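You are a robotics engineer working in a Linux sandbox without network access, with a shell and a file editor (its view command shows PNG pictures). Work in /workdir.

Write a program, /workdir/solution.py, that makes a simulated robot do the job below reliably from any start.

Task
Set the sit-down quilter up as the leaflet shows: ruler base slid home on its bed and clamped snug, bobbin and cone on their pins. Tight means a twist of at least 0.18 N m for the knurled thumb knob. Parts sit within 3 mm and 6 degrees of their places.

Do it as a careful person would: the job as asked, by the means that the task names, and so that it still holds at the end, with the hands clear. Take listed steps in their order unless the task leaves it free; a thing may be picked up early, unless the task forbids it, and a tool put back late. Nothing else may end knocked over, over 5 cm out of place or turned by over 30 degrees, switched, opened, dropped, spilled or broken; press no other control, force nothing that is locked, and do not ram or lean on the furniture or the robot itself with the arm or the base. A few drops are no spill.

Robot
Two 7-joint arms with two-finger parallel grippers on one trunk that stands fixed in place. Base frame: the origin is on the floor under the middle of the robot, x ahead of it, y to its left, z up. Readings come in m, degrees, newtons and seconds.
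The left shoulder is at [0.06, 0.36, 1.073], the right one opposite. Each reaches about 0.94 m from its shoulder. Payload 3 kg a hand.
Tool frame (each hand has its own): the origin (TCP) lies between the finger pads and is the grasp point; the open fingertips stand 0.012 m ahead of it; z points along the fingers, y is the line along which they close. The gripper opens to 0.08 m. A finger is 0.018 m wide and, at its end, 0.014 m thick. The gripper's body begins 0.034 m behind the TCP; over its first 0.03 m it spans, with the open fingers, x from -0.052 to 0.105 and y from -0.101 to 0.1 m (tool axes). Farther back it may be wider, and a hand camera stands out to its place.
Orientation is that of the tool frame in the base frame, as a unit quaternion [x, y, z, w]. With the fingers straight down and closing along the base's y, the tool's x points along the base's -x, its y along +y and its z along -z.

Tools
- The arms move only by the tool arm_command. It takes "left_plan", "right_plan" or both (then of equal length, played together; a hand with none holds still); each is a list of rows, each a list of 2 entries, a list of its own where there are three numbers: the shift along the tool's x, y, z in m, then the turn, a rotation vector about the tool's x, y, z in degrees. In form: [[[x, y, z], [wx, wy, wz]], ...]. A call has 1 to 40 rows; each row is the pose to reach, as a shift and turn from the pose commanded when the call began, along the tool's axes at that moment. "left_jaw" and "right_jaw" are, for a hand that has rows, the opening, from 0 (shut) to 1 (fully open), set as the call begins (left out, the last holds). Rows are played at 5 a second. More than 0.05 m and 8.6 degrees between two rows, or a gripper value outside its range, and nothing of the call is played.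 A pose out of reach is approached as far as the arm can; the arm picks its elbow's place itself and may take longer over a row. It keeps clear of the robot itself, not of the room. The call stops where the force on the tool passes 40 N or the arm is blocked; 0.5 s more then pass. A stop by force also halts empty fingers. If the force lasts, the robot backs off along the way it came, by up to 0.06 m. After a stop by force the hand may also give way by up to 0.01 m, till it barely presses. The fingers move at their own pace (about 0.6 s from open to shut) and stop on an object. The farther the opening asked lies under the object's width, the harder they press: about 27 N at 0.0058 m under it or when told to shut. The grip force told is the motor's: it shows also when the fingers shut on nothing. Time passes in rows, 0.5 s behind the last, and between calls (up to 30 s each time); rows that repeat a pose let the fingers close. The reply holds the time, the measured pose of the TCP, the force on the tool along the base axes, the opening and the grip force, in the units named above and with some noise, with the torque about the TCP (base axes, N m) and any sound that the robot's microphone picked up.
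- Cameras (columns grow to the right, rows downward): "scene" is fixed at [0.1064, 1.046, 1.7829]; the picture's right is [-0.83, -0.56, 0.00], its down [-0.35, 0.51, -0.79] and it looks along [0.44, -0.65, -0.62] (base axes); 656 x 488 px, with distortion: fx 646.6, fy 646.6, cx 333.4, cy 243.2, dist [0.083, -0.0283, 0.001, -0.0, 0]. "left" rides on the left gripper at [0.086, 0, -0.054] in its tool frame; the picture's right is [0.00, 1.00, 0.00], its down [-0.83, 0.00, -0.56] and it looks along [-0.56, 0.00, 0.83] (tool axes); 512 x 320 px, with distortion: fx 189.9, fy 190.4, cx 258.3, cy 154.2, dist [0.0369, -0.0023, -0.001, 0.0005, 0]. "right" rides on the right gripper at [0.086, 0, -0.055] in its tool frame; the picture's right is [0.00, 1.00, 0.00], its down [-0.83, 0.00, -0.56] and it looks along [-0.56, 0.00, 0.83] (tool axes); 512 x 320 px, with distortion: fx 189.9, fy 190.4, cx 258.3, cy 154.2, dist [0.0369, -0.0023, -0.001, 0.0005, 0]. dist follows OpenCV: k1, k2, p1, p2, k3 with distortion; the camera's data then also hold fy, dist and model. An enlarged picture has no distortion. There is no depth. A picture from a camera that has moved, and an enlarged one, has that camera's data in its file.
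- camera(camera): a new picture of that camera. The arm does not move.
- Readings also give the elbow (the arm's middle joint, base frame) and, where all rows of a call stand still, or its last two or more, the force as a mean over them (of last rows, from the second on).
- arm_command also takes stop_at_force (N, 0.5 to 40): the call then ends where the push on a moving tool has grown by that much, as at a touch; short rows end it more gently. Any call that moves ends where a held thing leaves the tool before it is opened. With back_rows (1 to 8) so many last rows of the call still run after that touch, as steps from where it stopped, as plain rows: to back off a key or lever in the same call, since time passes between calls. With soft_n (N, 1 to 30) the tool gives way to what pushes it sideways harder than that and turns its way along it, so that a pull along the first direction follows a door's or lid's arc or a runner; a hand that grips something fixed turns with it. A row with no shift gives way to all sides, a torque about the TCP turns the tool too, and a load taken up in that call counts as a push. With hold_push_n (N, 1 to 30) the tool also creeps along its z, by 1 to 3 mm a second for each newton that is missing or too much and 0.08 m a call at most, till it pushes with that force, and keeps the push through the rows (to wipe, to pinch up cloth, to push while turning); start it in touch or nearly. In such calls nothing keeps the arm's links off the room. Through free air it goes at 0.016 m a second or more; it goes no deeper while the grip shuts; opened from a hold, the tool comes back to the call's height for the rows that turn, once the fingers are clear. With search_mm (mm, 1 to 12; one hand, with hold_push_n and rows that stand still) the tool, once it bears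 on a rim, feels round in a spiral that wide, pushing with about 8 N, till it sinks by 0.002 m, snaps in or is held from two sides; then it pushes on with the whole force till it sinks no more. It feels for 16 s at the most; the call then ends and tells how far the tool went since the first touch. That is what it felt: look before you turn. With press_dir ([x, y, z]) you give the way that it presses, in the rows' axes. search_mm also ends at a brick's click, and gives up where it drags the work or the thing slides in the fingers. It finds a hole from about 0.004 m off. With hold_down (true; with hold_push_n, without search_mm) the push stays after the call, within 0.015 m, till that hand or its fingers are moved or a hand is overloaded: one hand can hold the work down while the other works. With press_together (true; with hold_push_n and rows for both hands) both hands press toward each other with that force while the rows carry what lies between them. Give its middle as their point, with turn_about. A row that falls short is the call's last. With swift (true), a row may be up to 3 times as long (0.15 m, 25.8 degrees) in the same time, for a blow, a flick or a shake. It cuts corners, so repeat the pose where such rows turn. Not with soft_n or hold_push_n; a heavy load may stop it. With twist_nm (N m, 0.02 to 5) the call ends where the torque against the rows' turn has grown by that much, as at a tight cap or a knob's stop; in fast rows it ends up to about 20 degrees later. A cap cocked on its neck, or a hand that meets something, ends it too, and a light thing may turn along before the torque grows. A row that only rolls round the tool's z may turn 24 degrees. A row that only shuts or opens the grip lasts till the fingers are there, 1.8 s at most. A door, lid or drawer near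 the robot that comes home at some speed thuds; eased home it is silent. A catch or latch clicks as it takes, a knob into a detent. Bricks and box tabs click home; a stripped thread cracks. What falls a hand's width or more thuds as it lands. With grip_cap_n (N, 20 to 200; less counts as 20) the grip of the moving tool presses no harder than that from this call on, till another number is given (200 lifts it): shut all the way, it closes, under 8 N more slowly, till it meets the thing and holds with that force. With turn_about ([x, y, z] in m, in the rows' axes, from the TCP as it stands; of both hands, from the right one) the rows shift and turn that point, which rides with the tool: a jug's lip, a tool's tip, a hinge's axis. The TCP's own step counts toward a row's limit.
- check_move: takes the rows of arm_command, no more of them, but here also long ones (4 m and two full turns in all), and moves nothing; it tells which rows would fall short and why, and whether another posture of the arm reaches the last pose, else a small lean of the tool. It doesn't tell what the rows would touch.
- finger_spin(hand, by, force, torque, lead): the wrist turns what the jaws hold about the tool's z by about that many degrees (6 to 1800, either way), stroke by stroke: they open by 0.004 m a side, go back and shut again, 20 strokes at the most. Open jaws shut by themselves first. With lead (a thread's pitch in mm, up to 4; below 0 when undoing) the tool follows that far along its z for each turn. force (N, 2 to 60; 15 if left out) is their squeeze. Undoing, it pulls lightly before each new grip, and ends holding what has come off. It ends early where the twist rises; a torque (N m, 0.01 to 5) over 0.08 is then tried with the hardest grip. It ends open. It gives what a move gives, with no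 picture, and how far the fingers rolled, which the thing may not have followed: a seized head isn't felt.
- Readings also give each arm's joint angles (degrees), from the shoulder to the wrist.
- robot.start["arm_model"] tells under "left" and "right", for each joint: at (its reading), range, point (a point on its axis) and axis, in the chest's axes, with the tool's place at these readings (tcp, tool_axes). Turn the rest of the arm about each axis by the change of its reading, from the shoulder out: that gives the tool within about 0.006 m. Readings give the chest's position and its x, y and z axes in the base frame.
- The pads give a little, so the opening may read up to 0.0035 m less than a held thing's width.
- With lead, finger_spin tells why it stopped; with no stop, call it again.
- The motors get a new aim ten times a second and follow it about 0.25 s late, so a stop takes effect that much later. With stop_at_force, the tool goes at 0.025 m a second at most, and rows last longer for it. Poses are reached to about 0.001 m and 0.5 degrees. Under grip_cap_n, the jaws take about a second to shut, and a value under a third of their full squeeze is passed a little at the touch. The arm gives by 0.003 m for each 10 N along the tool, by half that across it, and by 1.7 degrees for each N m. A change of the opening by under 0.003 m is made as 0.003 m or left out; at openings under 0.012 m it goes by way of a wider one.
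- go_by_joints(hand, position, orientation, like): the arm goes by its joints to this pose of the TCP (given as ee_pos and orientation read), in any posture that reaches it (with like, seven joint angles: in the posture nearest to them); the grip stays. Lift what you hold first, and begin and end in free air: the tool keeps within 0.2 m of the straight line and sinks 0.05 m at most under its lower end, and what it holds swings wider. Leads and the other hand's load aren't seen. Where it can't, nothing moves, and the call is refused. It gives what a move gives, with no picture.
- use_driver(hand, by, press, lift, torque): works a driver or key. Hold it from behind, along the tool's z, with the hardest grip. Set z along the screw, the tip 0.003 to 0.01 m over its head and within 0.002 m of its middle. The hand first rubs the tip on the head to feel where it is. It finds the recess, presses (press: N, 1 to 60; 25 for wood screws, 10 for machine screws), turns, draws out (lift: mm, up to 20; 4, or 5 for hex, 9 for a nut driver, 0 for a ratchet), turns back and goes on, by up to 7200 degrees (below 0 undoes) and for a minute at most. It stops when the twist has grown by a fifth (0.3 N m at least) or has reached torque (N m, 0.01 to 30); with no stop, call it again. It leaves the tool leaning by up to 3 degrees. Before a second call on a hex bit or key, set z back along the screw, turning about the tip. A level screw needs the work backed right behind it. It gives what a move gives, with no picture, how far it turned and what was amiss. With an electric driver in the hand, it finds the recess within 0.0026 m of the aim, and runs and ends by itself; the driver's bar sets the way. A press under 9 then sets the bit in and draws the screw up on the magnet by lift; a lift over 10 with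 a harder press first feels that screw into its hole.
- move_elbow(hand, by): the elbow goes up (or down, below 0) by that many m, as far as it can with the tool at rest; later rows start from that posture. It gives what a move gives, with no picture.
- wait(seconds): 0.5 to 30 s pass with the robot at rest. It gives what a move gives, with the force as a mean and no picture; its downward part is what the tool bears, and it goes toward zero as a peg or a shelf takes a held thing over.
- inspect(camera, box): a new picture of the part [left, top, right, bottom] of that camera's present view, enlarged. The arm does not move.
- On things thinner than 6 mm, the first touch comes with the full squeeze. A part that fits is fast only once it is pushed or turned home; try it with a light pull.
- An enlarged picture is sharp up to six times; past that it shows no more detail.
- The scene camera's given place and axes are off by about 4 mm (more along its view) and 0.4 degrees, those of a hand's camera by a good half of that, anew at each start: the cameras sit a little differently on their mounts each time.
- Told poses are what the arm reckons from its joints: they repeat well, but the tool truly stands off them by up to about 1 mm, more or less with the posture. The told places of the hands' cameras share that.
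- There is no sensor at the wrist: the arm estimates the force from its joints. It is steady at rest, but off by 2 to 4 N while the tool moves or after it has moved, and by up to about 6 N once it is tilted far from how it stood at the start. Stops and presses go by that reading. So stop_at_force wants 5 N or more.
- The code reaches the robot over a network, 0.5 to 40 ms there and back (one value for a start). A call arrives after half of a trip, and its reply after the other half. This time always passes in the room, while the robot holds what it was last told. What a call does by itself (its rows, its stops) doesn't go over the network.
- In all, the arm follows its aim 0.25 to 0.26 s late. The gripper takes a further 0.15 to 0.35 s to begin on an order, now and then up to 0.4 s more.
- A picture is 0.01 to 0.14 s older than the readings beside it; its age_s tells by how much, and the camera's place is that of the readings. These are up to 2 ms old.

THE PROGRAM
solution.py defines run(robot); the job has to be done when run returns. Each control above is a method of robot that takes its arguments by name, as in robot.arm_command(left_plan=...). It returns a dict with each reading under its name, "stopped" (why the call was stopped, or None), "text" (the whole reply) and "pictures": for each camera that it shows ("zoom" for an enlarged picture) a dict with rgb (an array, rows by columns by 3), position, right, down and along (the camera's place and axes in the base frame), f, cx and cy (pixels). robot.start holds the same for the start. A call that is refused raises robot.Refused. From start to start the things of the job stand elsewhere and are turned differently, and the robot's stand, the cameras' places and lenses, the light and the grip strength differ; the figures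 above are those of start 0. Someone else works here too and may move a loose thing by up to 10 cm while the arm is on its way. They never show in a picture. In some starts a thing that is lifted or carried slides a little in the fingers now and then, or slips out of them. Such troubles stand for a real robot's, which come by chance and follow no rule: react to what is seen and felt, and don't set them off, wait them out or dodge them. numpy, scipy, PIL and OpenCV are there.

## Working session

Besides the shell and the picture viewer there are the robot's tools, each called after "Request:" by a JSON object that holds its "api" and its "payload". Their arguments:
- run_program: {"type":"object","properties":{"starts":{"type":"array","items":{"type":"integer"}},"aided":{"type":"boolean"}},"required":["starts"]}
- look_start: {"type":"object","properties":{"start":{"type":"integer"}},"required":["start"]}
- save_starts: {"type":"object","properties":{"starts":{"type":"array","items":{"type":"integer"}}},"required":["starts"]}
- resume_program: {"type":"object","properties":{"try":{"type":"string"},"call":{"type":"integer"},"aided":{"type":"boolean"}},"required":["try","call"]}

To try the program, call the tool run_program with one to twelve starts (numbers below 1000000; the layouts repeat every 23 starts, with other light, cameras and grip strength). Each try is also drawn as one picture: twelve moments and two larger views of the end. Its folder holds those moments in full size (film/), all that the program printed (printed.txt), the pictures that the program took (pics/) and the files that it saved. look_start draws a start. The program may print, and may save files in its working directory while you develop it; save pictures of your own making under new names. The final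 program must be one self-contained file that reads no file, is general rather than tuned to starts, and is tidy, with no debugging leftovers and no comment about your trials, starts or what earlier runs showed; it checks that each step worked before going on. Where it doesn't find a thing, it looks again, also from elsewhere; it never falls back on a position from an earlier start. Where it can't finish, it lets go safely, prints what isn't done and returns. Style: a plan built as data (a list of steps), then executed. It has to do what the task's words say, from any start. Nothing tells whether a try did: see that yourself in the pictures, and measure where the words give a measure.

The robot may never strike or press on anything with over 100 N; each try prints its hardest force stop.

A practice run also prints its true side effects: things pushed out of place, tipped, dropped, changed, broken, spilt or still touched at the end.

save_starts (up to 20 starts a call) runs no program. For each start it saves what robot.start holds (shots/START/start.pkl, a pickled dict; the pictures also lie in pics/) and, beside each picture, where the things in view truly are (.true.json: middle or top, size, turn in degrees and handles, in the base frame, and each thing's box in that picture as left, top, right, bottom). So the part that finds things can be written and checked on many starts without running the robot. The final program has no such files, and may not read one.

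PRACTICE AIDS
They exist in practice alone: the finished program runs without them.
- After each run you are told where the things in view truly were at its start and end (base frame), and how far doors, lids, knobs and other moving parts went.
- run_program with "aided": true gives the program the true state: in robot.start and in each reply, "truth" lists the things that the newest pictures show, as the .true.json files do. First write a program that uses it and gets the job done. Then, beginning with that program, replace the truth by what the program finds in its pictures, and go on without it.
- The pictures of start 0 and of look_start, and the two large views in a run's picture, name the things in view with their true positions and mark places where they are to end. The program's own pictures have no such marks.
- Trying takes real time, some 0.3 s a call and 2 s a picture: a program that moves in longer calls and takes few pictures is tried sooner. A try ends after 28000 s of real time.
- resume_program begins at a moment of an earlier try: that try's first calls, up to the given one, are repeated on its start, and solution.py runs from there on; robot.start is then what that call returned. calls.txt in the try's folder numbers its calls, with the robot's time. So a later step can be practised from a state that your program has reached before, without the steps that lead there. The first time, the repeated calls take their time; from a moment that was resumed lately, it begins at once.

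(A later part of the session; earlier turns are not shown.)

View /workdir/pics/a.png

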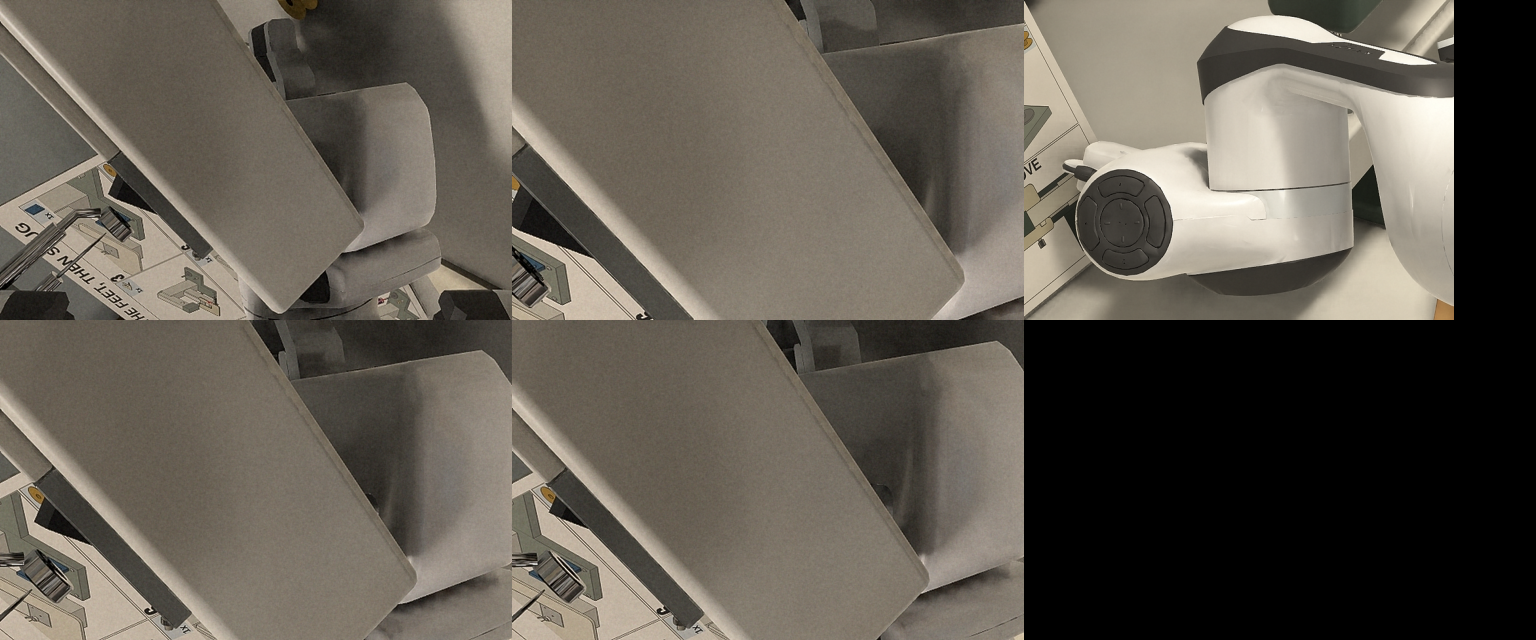

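```bash
cd /workdir/dev && wc -l [a-k]_*.py && cat a_geom.py b_kin.py c_vis.py
```

```text
   105 a_geom.py
   125 b_kin.py
   313 c_vis.py
   144 d_model.py
   423 e_move.py
    49 f_find.py
   159 g_bench.py
   332 h_handle.py
   137 i_base.py
   186 j_clamp.py
   160 k_job.py
  2133 total
"""Set up the sit-down quilter: ruler base, clamp jaw, washer, knob, bobbin, cone."""
import collections
import heapq
import itertools

import cv2
import numpy as np
from scipy import ndimage
from scipy.spatial.transform import Rotation

# ---------------------------------------------------------------- geometry

X, Y, Z = np.eye(3)
inv = np.linalg.inv
norm = np.linalg.norm


def vec(*values):
    return np.array(values, float)


def unit(v):
    v = np.asarray(v, float)
    return v / norm(v, axis=-1, keepdims=True)


def frame(rotation=np.eye(3), origin=(0, 0, 0)):
    pose = np.eye(4)
    pose[:3, :3], pose[:3, 3] = rotation, origin
    return pose


def shift(x=0.0, y=0.0, z=0.0):
    return frame(origin=(x, y, z))


def turn(axis, degrees):
    return frame(Rotation.from_rotvec(np.asarray(axis, float) * degrees, degrees=True).as_matrix())


def on_plane(x, y, z, yaw=0.0):
    return shift(x, y, z) @ turn(Z, yaw)


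def aimed(origin, z_axis, x_hint):
    """The frame at origin with the given z axis and its x axis toward x_hint."""
    z_axis = unit(z_axis)
    x_axis = unit(x_hint - z_axis * (z_axis @ x_hint))
    return frame(np.c_[x_axis, np.cross(z_axis, x_axis), z_axis], origin)


def moved(pose, by):
    """The pose shifted along the base axes."""
    return frame(pose[:3, :3], pose[:3, 3] + by)


def apply(pose, points):
    return np.asarray(points, float) @ pose[:3, :3].T + pose[:3, 3]


def yaw_of(pose):
    return np.degrees(np.arctan2(pose[1, 0], pose[0, 0]))


def wrap(degrees):
    return (degrees + 180.0) % 360.0 - 180.0


def angle_between(a, b):
    return np.degrees(np.arccos(np.clip(unit(a) @ unit(b), -1, 1)))


def rotation_to(a, b):
    """Rotation vector (degrees, in a's axes) that takes pose a to pose b."""
    return Rotation.from_matrix(a[:3, :3].T @ b[:3, :3]).as_rotvec(degrees=True)


def apart(a, b):
    return norm(a[:3, 3] - b[:3, 3]), norm(rotation_to(a, b))


def between(a, b, step, degrees):
    """Poses on the straight way from a to b, without a."""
    way, spin = b[:3, 3] - a[:3, 3], rotation_to(a, b)
    count = int(max(1, np.ceil(norm(way) / step), np.ceil(norm(spin) / degrees)))
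    return [moved(a @ turn(spin, i / count), way * i / count) for i in range(1, count + 1)]


def swept(a, b, points, turning, long_way):
    """Poses through the points that turn about the vertical and lean over from a to b.

    turning tells between which shares of the way they do so.
    """
    x, y, z, w = Rotation.from_matrix(b[:3, :3] @ a[:3, :3].T).as_quat()
    yaw = wrap(2 * np.degrees(np.arctan2(z, w)))
    yaw -= 360 * np.sign(yaw) * long_way
    lean = rotation_to(a, turn(Z, -yaw) @ b)
    lengths = np.r_[0, np.cumsum(norm(np.diff(points, axis=0), axis=1) + 1e-9)]
    knots = np.array([(0, 0), (turning[0], 0), (turning[1], 1), (1, 1)])
    steps = np.diff(knots, axis=0) * (lengths[-1] / 0.05, np.hypot(yaw, norm(lean)) / 15)
    marks = np.r_[0, np.cumsum(np.ceil(steps.max(1)) + 1e-9)]
    shares = np.transpose([np.interp(np.arange(marks[-1]), marks, knot) for knot in knots.T])
    return [frame((turn(Z, k * yaw) @ a @ turn(lean, k))[:3, :3],
                  [np.interp(share * lengths[-1], lengths, axis) for axis in np.transpose(points)])
            for share, k in shares]


# ---------------------------------------------------------------- arm model

UPPER_ARM, ELBOW_OFFSET, FOREARM, WRIST_OFFSET, WRIST_TO_TCP = 0.316, 0.0825, 0.384, 0.088, 0.207
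LINKS = [(0, 0, 0), (0, 0, -90), (0, UPPER_ARM, 90), (ELBOW_OFFSET, 0, 90),
         (-ELBOW_OFFSET, FOREARM, -90), (0, 0, 90), (WRIST_OFFSET, WRIST_TO_TCP, 90)]
LINK_FRAMES = [turn(X, twist) @ shift(a, 0, d) for a, d, twist in LINKS]
JOINT_SIGN = vec(1, 1, 1, -1, 1, -1, 1)
JOINT_ZERO = vec(0, 0, 0, 0, 0, 180, 180)
# Balls that cover the links: link, centre in its frame, radius.
ARM_BALLS = np.array(
    [(1, 0, -0.12, 0, 0.062), (1, 0, -0.18, 0, 0.06), (2, 0, 0, -0.08, 0.06),
     (2, 0.08, 0.05, 0, 0.06), (3, 0, 0, 0.055, 0.06), (3, -0.08, 0.07, 0, 0.06),
     (4, 0, 0, -0.24, 0.058), (4, 0, 0.04, -0.18, 0.052), (4, 0, 0.08, -0.13, 0.036),
     (4, 0, 0.09, -0.08, 0.036), (4, 0, 0.082, 0, 0.052), (4, 0, 0.04, 0, 0.054),
     (5, 0, 0, 0.005, 0.052), (5, 0.045, 0, 0, 0.05), (5, 0.088, 0.04, 0, 0.048),
     (5, 0.088, 0, 0, 0.048), (5, 0.088, -0.035, 0, 0.046)])


def hand_balls(opening):
    """Balls (centre in the tool frame, radius) that cover a hand."""
    balls = [(0, y, z, r) for y in np.linspace(-0.082, 0.082, 11)
             for z, r in ((-0.053, 0.021), (-0.069, 0.021), (-0.085, 0.021))]
    balls += [(0, 0, -0.115, 0.034), (0, 0, -0.14, 0.045)]
    balls += [(-0.04, y, z, 0.0135) for y in (-0.006, 0.006) for z in (-0.052, -0.072)]
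    balls += [(0.0905, 0, -0.061, 0.021), (0.065, 0, -0.075, 0.011), (0.048, 0, -0.084, 0.011),
              (0.03, 0, -0.093, 0.011)]
    for side in (-1, 1):
        y = opening / 2
        balls += [(0, side * 0.045, -0.125, 0.03), (0, side * 0.07, -0.12, 0.022), (0, side * 0.09, -0.11, 0.012)]
        balls += [(x, side * (y + 0.007), z, 0.0068) for x in (-0.003, 0.003) for z in (0.0052, -0.003)]
        balls += [(0, side * (y + 0.012), -0.015, 0.009), (0, side * (y + 0.016), -0.028, 0.011)]
    return np.array(balls)


class Kinematics:
    """One arm. The left one is worked out as the mirror image of the right one."""

    def __init__(self, start, side):
        model = start["arm_model"][side]
        self.outward = 1 if side == "left" else -1
        self.mirror = np.diag([1.0, -self.outward, 1.0, 1.0])
        chest = frame(np.transpose(start["chest axes"]), start["chest position"])
        self.shoulder = chest @ shift(*model["point"][0])
        self.low, self.high = np.array(model["range"]).T

    def frames(self, joints):
        """Link frames (n, 7, 4, 4), unmirrored and from the shoulder, for joint readings (n, 7)."""
        angles = np.radians(np.atleast_2d(joints) * JOINT_SIGN + JOINT_ZERO)
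        spin = np.tile(np.eye(4), angles.shape + (1, 1))
        spin[..., 0, 0] = spin[..., 1, 1] = np.cos(angles)
        spin[..., 1, 0] = np.sin(angles)
        spin[..., 0, 1] = -spin[..., 1, 0]
        chain = itertools.accumulate((LINK_FRAMES[i] @ spin[:, i] for i in range(7)), np.matmul)
        return np.stack(list(chain), 1)

    def tool(self, joints):
        return self.shoulder @ self.mirror @ self.frames(joints)[:, 6] @ self.mirror

    def local(self, pose):
        return self.mirror @ inv(self.shoulder) @ pose @ self.mirror

    def balls(self, joints):
        """Centres (n, k, 3) of the arm's balls in the base frame."""
        links = (self.shoulder @ self.mirror @ self.frames(joints))[:, ARM_BALLS[:, 0].astype(int)]
        return np.einsum("nkij,kj->nki", links[..., :3, :3], ARM_BALLS[:, 1:4]) + links[..., :3, 3]

    def margin(self, joints):
        """Degrees left to the nearest joint limit or to the stretched elbow."""
        joints = np.atleast_2d(joints)
        return np.minimum(np.minimum(joints - self.low, self.high - joints).min(1), joints[:, 3] - 27)

    def solutions(self, pose, step=6.0):
        """All postures that reach the pose, for a sweep of the last joint."""
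        goal = self.local(pose)
        last = np.arange(self.low[6] + step / 2, self.high[6], step)
        angle = np.radians(last + JOINT_ZERO[6])[:, None]
        x6 = np.cos(angle) * goal[:3, 0] - np.sin(angle) * goal[:3, 1]
        z6 = np.cross(x6, -goal[:3, 2])
        wrist = goal[:3, 3] - WRIST_TO_TCP * goal[:3, 2] - WRIST_OFFSET * x6
        reach, line = norm(wrist, axis=1), unit(wrist)
        upper, lower = np.hypot(UPPER_ARM, ELBOW_OFFSET), np.hypot(FOREARM, ELBOW_OFFSET)
        flat = line - z6 * np.sum(line * z6, 1)[:, None]
        found = []
        with np.errstate(invalid="ignore"):
            at_elbow = np.arccos((upper ** 2 + lower ** 2 - reach ** 2) / (2 * upper * lower))
            bend = np.pi - at_elbow + np.arctan(ELBOW_OFFSET / UPPER_ARM) + np.arctan(ELBOW_OFFSET / FOREARM)
            lean = (np.arccos((lower ** 2 + reach ** 2 - upper ** 2) / (2 * lower * reach))
                    + np.arctan(ELBOW_OFFSET / FOREARM))
            swing = np.arccos(np.cos(lean) / norm(flat, axis=1))[:, None]
            for way, back in itertools.product((1, -1), (1, -1)):
                z5 = np.cos(swing) * unit(flat) + way * np.sin(swing) * np.cross(z6, unit(flat))
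                y3 = unit(np.cross(line, z5))
                z3 = np.cos(bend)[:, None] * z5 - np.sin(bend)[:, None] * np.cross(y3, z5)
                q1 = np.arctan2(back * z3[:, 1], back * z3[:, 0])
                y1 = np.c_[-np.sin(q1), np.cos(q1), 0 * q1]
                raw = np.c_[q1, back * np.arccos(z3[:, 2]), signed(y1, y3, z3), -bend,
                            signed(y3, -z6, z5), signed(np.cross(z5, z6), x6, z6), angle]
                joints = (np.degrees(raw) - JOINT_ZERO) * JOINT_SIGN
                found.append((joints - self.low) % 360 + self.low)
            found = np.vstack(found)
            return found[self.margin(found) > 0]

    def follow(self, joints, poses):
        """Postures (n, steps, 7) that n starting postures pass when the tool follows the poses."""
        joints = np.array(np.atleast_2d(joints), float)
        passed = []
        for pose in poses:
            goal = self.local(pose)
            for _ in range(3):
                links = self.frames(joints)
                axes, tip = links[:, :, :3, 2], links[:, 6]
                slide = np.cross(axes, tip[:, None, :3, 3] - links[:, :, :3, 3])
                jacobian = np.concatenate([slide, 0.3 * axes], 2) * JOINT_SIGN[:, None]
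                spin = 0.5 * np.cross(tip[:, :3, :3], goal[:3, :3], axis=-2).sum(-1)
                error = np.c_[goal[:3, 3] - tip[:, :3, 3], 0.3 * spin]
                square = jacobian.transpose(0, 2, 1) @ jacobian + 1e-4 * np.eye(6)
                joints += np.degrees(jacobian @ np.linalg.solve(square, error[..., None]))[..., 0]
            passed.append(joints.copy())
        return np.stack(passed, 1)


def signed(a, b, axis):
    return np.arctan2(np.sum(np.cross(a, b) * axis, -1), np.sum(a * b, -1))


# ---------------------------------------------------------------- shapes

class Block:
    """A box, or with corner = its half width a cylinder: for clearances and lines of sight."""

    def __init__(self, low, high, corner=0.0, pose=np.eye(4)):
        low, high = np.minimum(low, high), np.maximum(low, high)
        self.pose, self.half, self.corner = pose @ shift(*(low + high) / 2), (high - low) / 2, corner
        up = np.abs(self.pose[2, :3])
        extent = up @ (self.half - (corner, corner, 0)) + corner * norm(up[:2])
        self.bottom, self.top = self.pose[2, 3] - extent, self.pose[2, 3] + extent

    def at(self, pose):
        return Block(-self.half, self.half, self.corner, pose @ self.pose)

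    def distance(self, points):
        over = np.abs(apply(inv(self.pose), points)) - self.half
        flat = over[..., :2] + self.corner
        side = norm(np.maximum(flat, 0), axis=-1) + np.minimum(flat.max(-1), 0) - self.corner
        both = np.stack([side, over[..., 2]], -1)
        return norm(np.maximum(both, 0), axis=-1) + np.minimum(both.max(-1), 0)

    def hides(self, eye, points):
        start = apply(inv(self.pose), eye)
        way = apply(inv(self.pose), points) - start + 1e-12
        a, b = (-self.half - start) / way, (self.half - start) / way
        enter, leave = np.minimum(a, b).max(-1), np.maximum(a, b).min(-1)
        return (np.minimum(leave, 1) - np.maximum(enter, 0)) * norm(way, axis=-1) > 0.0002


def post(radius, bottom, top, pose=np.eye(4)):
    return Block((-radius, -radius, bottom), (radius, radius, top), radius, pose)


def prism(corners, bottom, top):
    """A solid between two rings of points; the corners go counter-clockwise."""
    return np.array([[(x, y, z) for x, y in corners] for z in (bottom, top)])


def round_solid(radius, bottom, top, top_radius=None, at=(0, 0)):
    angles = np.linspace(0, 2 * np.pi, 48, endpoint=False)
    ring = np.c_[np.cos(angles), np.sin(angles)]
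    return np.array([np.c_[ring * r + at, np.full(48, z)]
                     for r, z in ((radius, bottom), (top_radius or radius, top))])


def rounded(corners, radii):
    """The outline with its right-angled corners rounded off."""
    corners, outline = np.array(corners, float), []
    for i, radius in enumerate(np.broadcast_to(radii, len(corners))):
        back, on = unit(corners[i - 1] - corners[i]), unit(corners[(i + 1) % len(corners)] - corners[i])
        angles = np.linspace(0, np.pi / 2, 7 if radius else 1)
        outline += [corners[i] + radius * (back * (1 - np.sin(a)) + on * (1 - np.cos(a))) for a in angles]
    return outline


def rectangle(x0, y0, x1, y1):
    return [(x0, y0), (x1, y0), (x1, y1), (x0, y1)]


# ---------------------------------------------------------------- pictures

class View:
    """An undistorted picture with the pose of its camera."""

    def __init__(self, picture, pose, hiders=()):
        self.rgb = np.asarray(picture["rgb"], np.float32)
        self.f, self.centre = picture["f"], vec(picture["cx"], picture["cy"])
        self.pose, self.eye, self.hiders = pose, pose[:3, 3], list(hiders)
        self.size = vec(*self.rgb.shape[1::-1])
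        self.cache = {}

    def depth(self, points):
        return (points - self.eye) @ self.pose[:3, 2]

    def project(self, points):
        local = (points - self.eye) @ self.pose[:3, :3]
        return self.f * local[..., :2] / np.maximum(local[..., 2:], 1e-3) + self.centre

    def rays(self, pixels):
        flat = (np.asarray(pixels, float) - self.centre) / self.f
        return np.concatenate([flat, np.ones(flat.shape[:-1] + (1,))], -1) @ self.pose[:3, :3].T

    def at_height(self, pixels, z):
        rays = self.rays(pixels)
        return self.eye + rays * (z - self.eye[2]) / np.minimum(rays[..., 2:], -1e-3)

    def shows(self, points, hiders=(), border=3):
        pixels = self.project(points)
        seen = np.all((pixels > border) & (pixels < self.size - 1 - border), -1)
        for block in self.hiders + list(hiders):
            seen &= ~block.hides(self.eye, points)
        return seen

    def layer(self, tint, blur):
        """The picture, or one tint of it, smoothed."""
        key = tint, round(max(blur, 0.7), 1)
        if key not in self.cache:
            smooth = cv2.GaussianBlur(self.rgb, (0, 0), key[1])
            self.cache[key] = smooth if tint is None else tint(*np.moveaxis(smooth + 6, -1, 0))
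        return self.cache[key]

    def sample(self, tint, blur, pixels):
        pixels = np.asarray(pixels, np.float32)
        return cv2.remap(self.layer(tint, blur), pixels[..., 0], pixels[..., 1], cv2.INTER_LINEAR,
                         borderMode=cv2.BORDER_REPLICATE)


def dark(r, g, b):
    return -0.3 * np.log(r + g + b)


def bright(r, g, b):
    return -dark(r, g, b)


def busy(r, g, b):
    return 4 * np.hypot(*np.gradient(dark(r, g, b)))


def cream(r, g, b):
    return 4 * (1.6 * g - 0.6 * r - b) / (r + g + b) + 0.5 * bright(r, g, b)


def blue(r, g, b):
    return (b - r) / (r + g + b)


def unblue(r, g, b):
    return dark(r, g, b) - blue(r, g, b)


def yellow(r, g, b):
    return (3 * g - r - 2 * b) / (r + g + b) / 2


def brassy(r, g, b):
    return (r - b) / (r + g + b)


def brass(r, g, b):
    return brassy(r, g, b) + np.clip((g - 240) / 100, 0, 0.2)


def purple(r, g, b):
    return (r + b - 2 * g) / (r + g + b)


class Outline:
    """The silhouette of some solids. The tint is stronger within it; None is any contrast."""

    def __init__(self, solids, tint, hiders=(), keep=None):
        self.solids, self.tint, self.hiders, self.keep = solids, tint, hiders, keep

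    def edges(self, pose, view, spacing):
        """Points of the outline (the thing's frame) and its outward normals in the picture."""
        eye = apply(inv(pose), view.eye)
        mask = np.zeros(view.rgb.shape[:2], np.uint8)
        starts, ends = [], []
        for low, high in self.solids:
            low_next, high_next = np.roll(low, -1, 0), np.roll(high, -1, 0)
            up = np.cross(low, low_next).sum(0)
            side = np.sum(np.cross(low_next - low, high - low) * (eye - low), 1) > 0
            for a, b, contour in ((low, low_next, side != (up @ (eye - low[0]) < 0)),
                                  (high, high_next, side != (up @ (eye - high[0]) > 0)),
                                  (low, high, side != np.roll(side, 1))):
                starts.append(a[contour])
                ends.append(b[contour])
            for face in [low, high, *np.stack([low, low_next, high_next, high], 1)]:
                corners = np.clip(view.project(apply(pose, face)), -4000, 4000)
                cv2.fillPoly(mask, [np.round(corners * 8).astype(np.int32)], 1, shift=3)
        points, normals = sample_lines(np.vstack(starts), np.vstack(ends), pose, view, spacing)
        pixels = view.project(apply(pose, points))
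        ahead, behind = (ndimage.map_coordinates(mask, (pixels + way * normals).T[::-1], order=0).astype(int)
                         for way in (2, -2))
        keep = (ahead != behind) & (self.keep(points) if self.keep else True)
        return points[keep], (normals * (behind - ahead)[:, None])[keep]


class Lines:
    """Straight edges, each as its two ends and a direction that leads away from the tint."""

    def __init__(self, lines, tint, hiders=()):
        self.lines, self.tint, self.hiders = np.array(lines, float), tint, hiders

    def edges(self, pose, view, spacing):
        found = []
        for start, end, outward in self.lines:
            points, normals = sample_lines(start[None], end[None], pose, view, spacing)
            away = view.project(apply(pose, points + 1e-4 * outward)) - view.project(apply(pose, points))
            found.append((points, normals * np.sign(np.sum(away * normals, 1))[:, None]))
        return tuple(np.vstack(part) for part in zip(*found))


def sample_lines(starts, ends, pose, view, spacing):
    way = view.project(apply(pose, ends)) - view.project(apply(pose, starts)) + 1e-9
    total = np.r_[0, np.cumsum(np.minimum(norm(way, axis=1), 1500))]
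    along = np.interp(np.arange(spacing / 2, total[-1], spacing), total, np.arange(len(total)))
    line = along.astype(int)
    points = starts[line] + (ends - starts)[line] * (along - line)[:, None]
    return points, unit(way[line])[:, ::-1] * (1, -1)


def visible_edges(feature, pose, view, spacing, hiders):
    points, normals = feature.edges(pose, view, spacing)
    seen = view.shows(apply(pose, points), [block.at(pose) for block in feature.hiders] + list(hiders))
    return points[seen], normals[seen]


def find_edges(view, tint, pixels, normals, reach):
    """For each point, how far along its normal an edge lies (pixels), and how clear it is (0 to 1)."""
    step = max(reach / 8, 0.5)
    offsets = np.arange(-round(reach / step) - 2, round(reach / step) + 3) * step
    across = normals[:, None, ::-1] * (1, -1) * max(1.5, step)
    line = pixels[:, None] + offsets[:, None] * normals[:, None]
    colour = sum(view.sample(None, step, line + k * across) for k in (-1, 0, 1)) / 3
    contrast = norm(colour[:, 2:] - colour[:, :-2], axis=-1) / (colour[:, 1:-1].mean(-1) + 40) / 4
    slope = contrast
    if tint is not None:
        strength = sum(view.sample(tint, step, line + k * across) for k in (-1, 0, 1)) / 3
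        slope = np.maximum(strength[:, :-2] - strength[:, 2:], 0)
    peak = (slope[:, 1:-1] >= slope[:, :-2]) & (slope[:, 1:-1] >= slope[:, 2:])
    best = np.argmax(peak * slope[:, 1:-1] * np.exp(-0.7 * (offsets[2:-2] / reach) ** 2), 1) + 1
    rows = np.arange(len(pixels))
    clear = np.clip(peak[rows, best - 1] * slope[rows, best] / (0.02 * min(step, 1)), 0, 1)
    if step <= 0.5:
        near = np.clip(best[:, None] + np.arange(-2, 3), 1, slope.shape[1] - 2)
        best, slope = near[rows, np.argmax(contrast[rows[:, None], near], 1)], contrast
    before, at, after = (slope[rows, best + k] for k in (-1, 0, 1))
    fraction = np.clip(0.5 * (after - before) / np.maximum(2 * at - before - after, 1e-9), -0.5, 0.5)
    return offsets[best + 1] + fraction * step, clear


def fit(features, pose, views, freedom, reach=0.004, hiders=(), about=None):
    """Refines a pose on the edges in the views.

    freedom is how far it may be off: three lengths and three angles, along and about the axes of a frame
    (upright at the pose if none is given). Returns the pose and the share of its outline that is borne out.
    """
    prior = 1 / np.maximum(np.r_[freedom[:3], np.radians(freedom[3:])], 1e-7) ** 2
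    first = carrier = shift(*pose[:3, 3]) if about is None else about
    seat, share = inv(first) @ pose, 0.0
    for scale in (1, 1, 0.6, 0.35, 0.2, 0, 0):
        slopes, errors, weights, widths = [], [], [], []
        for view, feature in itertools.product(views, features):
            points, normals = visible_edges(feature, pose, view, 4, hiders)
            if not len(points):
                continue
            world = apply(pose, points)
            width = max(2.5, scale * reach * view.f / np.median(view.depth(world)))
            pixels = view.project(world)
            error, clear = find_edges(view, feature.tint, pixels, normals, width)
            local = np.c_[normals, -np.sum(normals * (pixels - view.centre), 1) / view.f]
            pull = (local * view.f / view.depth(world)[:, None]) @ view.pose[:3, :3].T @ carrier[:3, :3]
            slopes.append(np.c_[pull, np.cross(apply(seat, points), pull)])
            errors.append(error)
            weights.append(clear)
            widths.append(np.full(len(error), width))
        if sum(map(len, errors)) < 12:
            return first @ seat, 0.0
        slopes, errors, weights, widths = map(np.concatenate, (slopes, errors, weights, widths))
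        off = np.r_[apply(inv(first), carrier[:3, 3]), np.radians(rotation_to(first, carrier))]
        change = np.zeros(6)
        for tolerance in (1.0, 0.5, 0.3, 0.25):
            weight = weights / (1 + ((errors - slopes @ change) / (tolerance * widths)) ** 2) ** 2 / widths ** 2
            change = np.linalg.solve(slopes.T * weight @ slopes + np.diag(prior),
                                     slopes.T @ (weight * errors) - prior * off)
        carrier = carrier @ shift(*change[:3]) @ turn(change[3:], np.degrees(1))
        pose = carrier @ seat
        share = np.mean(weights * (np.abs(errors - slopes @ change) < 1.3))
    return pose, share


def level(length, height=0.0, yaw=0.0, lean=0.0):
    """The freedom of a thing that stands on something."""
    return vec(length, length, height, lean, lean, yaw)


def scan(features, views, rests, offsets, width, hiders=()):
    """The best of the rest poses shifted by any of the offsets, as (score, pose)."""
    best = 0.0, rests[0]
    for rest in rests:
        total, count = np.zeros(len(offsets)), 0
        for view, feature in itertools.product(views, features):
            span = width * view.f / norm(rests[0][:3, 3] - view.eye)
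            points, normals = feature.edges(rest, view, 1.5 * span)
            world = apply(rest, points)
            seen = np.ones(len(points), bool)
            for block in [block.at(rest) for block in feature.hiders] + list(hiders):
                seen &= ~block.hides(view.eye, world)
            if not seen.any():
                continue
            pixels = view.project(world[seen] + offsets[:, None])
            inner, outer = (view.sample(feature.tint, span / 2, pixels + way * normals[seen])
                            for way in (-span, span))
            step = norm(inner - outer, axis=-1) / 600 if feature.tint is None else inner - outer
            inside = np.all((pixels > 0) & (pixels < view.size), -1)
            total, count = total + (np.tanh(step / 0.06) * inside).sum(1), count + seen.sum()
        if count and total.max() / count > best[0]:
            best = total.max() / count, moved(rest, offsets[total.argmax()])
    return best


def grid(*ranges):
    """All combinations of (first, last, step) along x, y and z."""
    return np.array(list(itertools.product(*(np.arange(a, b + 1e-9, step) for a, b, step in ranges))))


def camera_pose(picture):
    return frame(Rotation.from_matrix(np.c_[picture["right"], picture["down"], picture["along"]]).as_matrix(),
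                 picture["position"])
```

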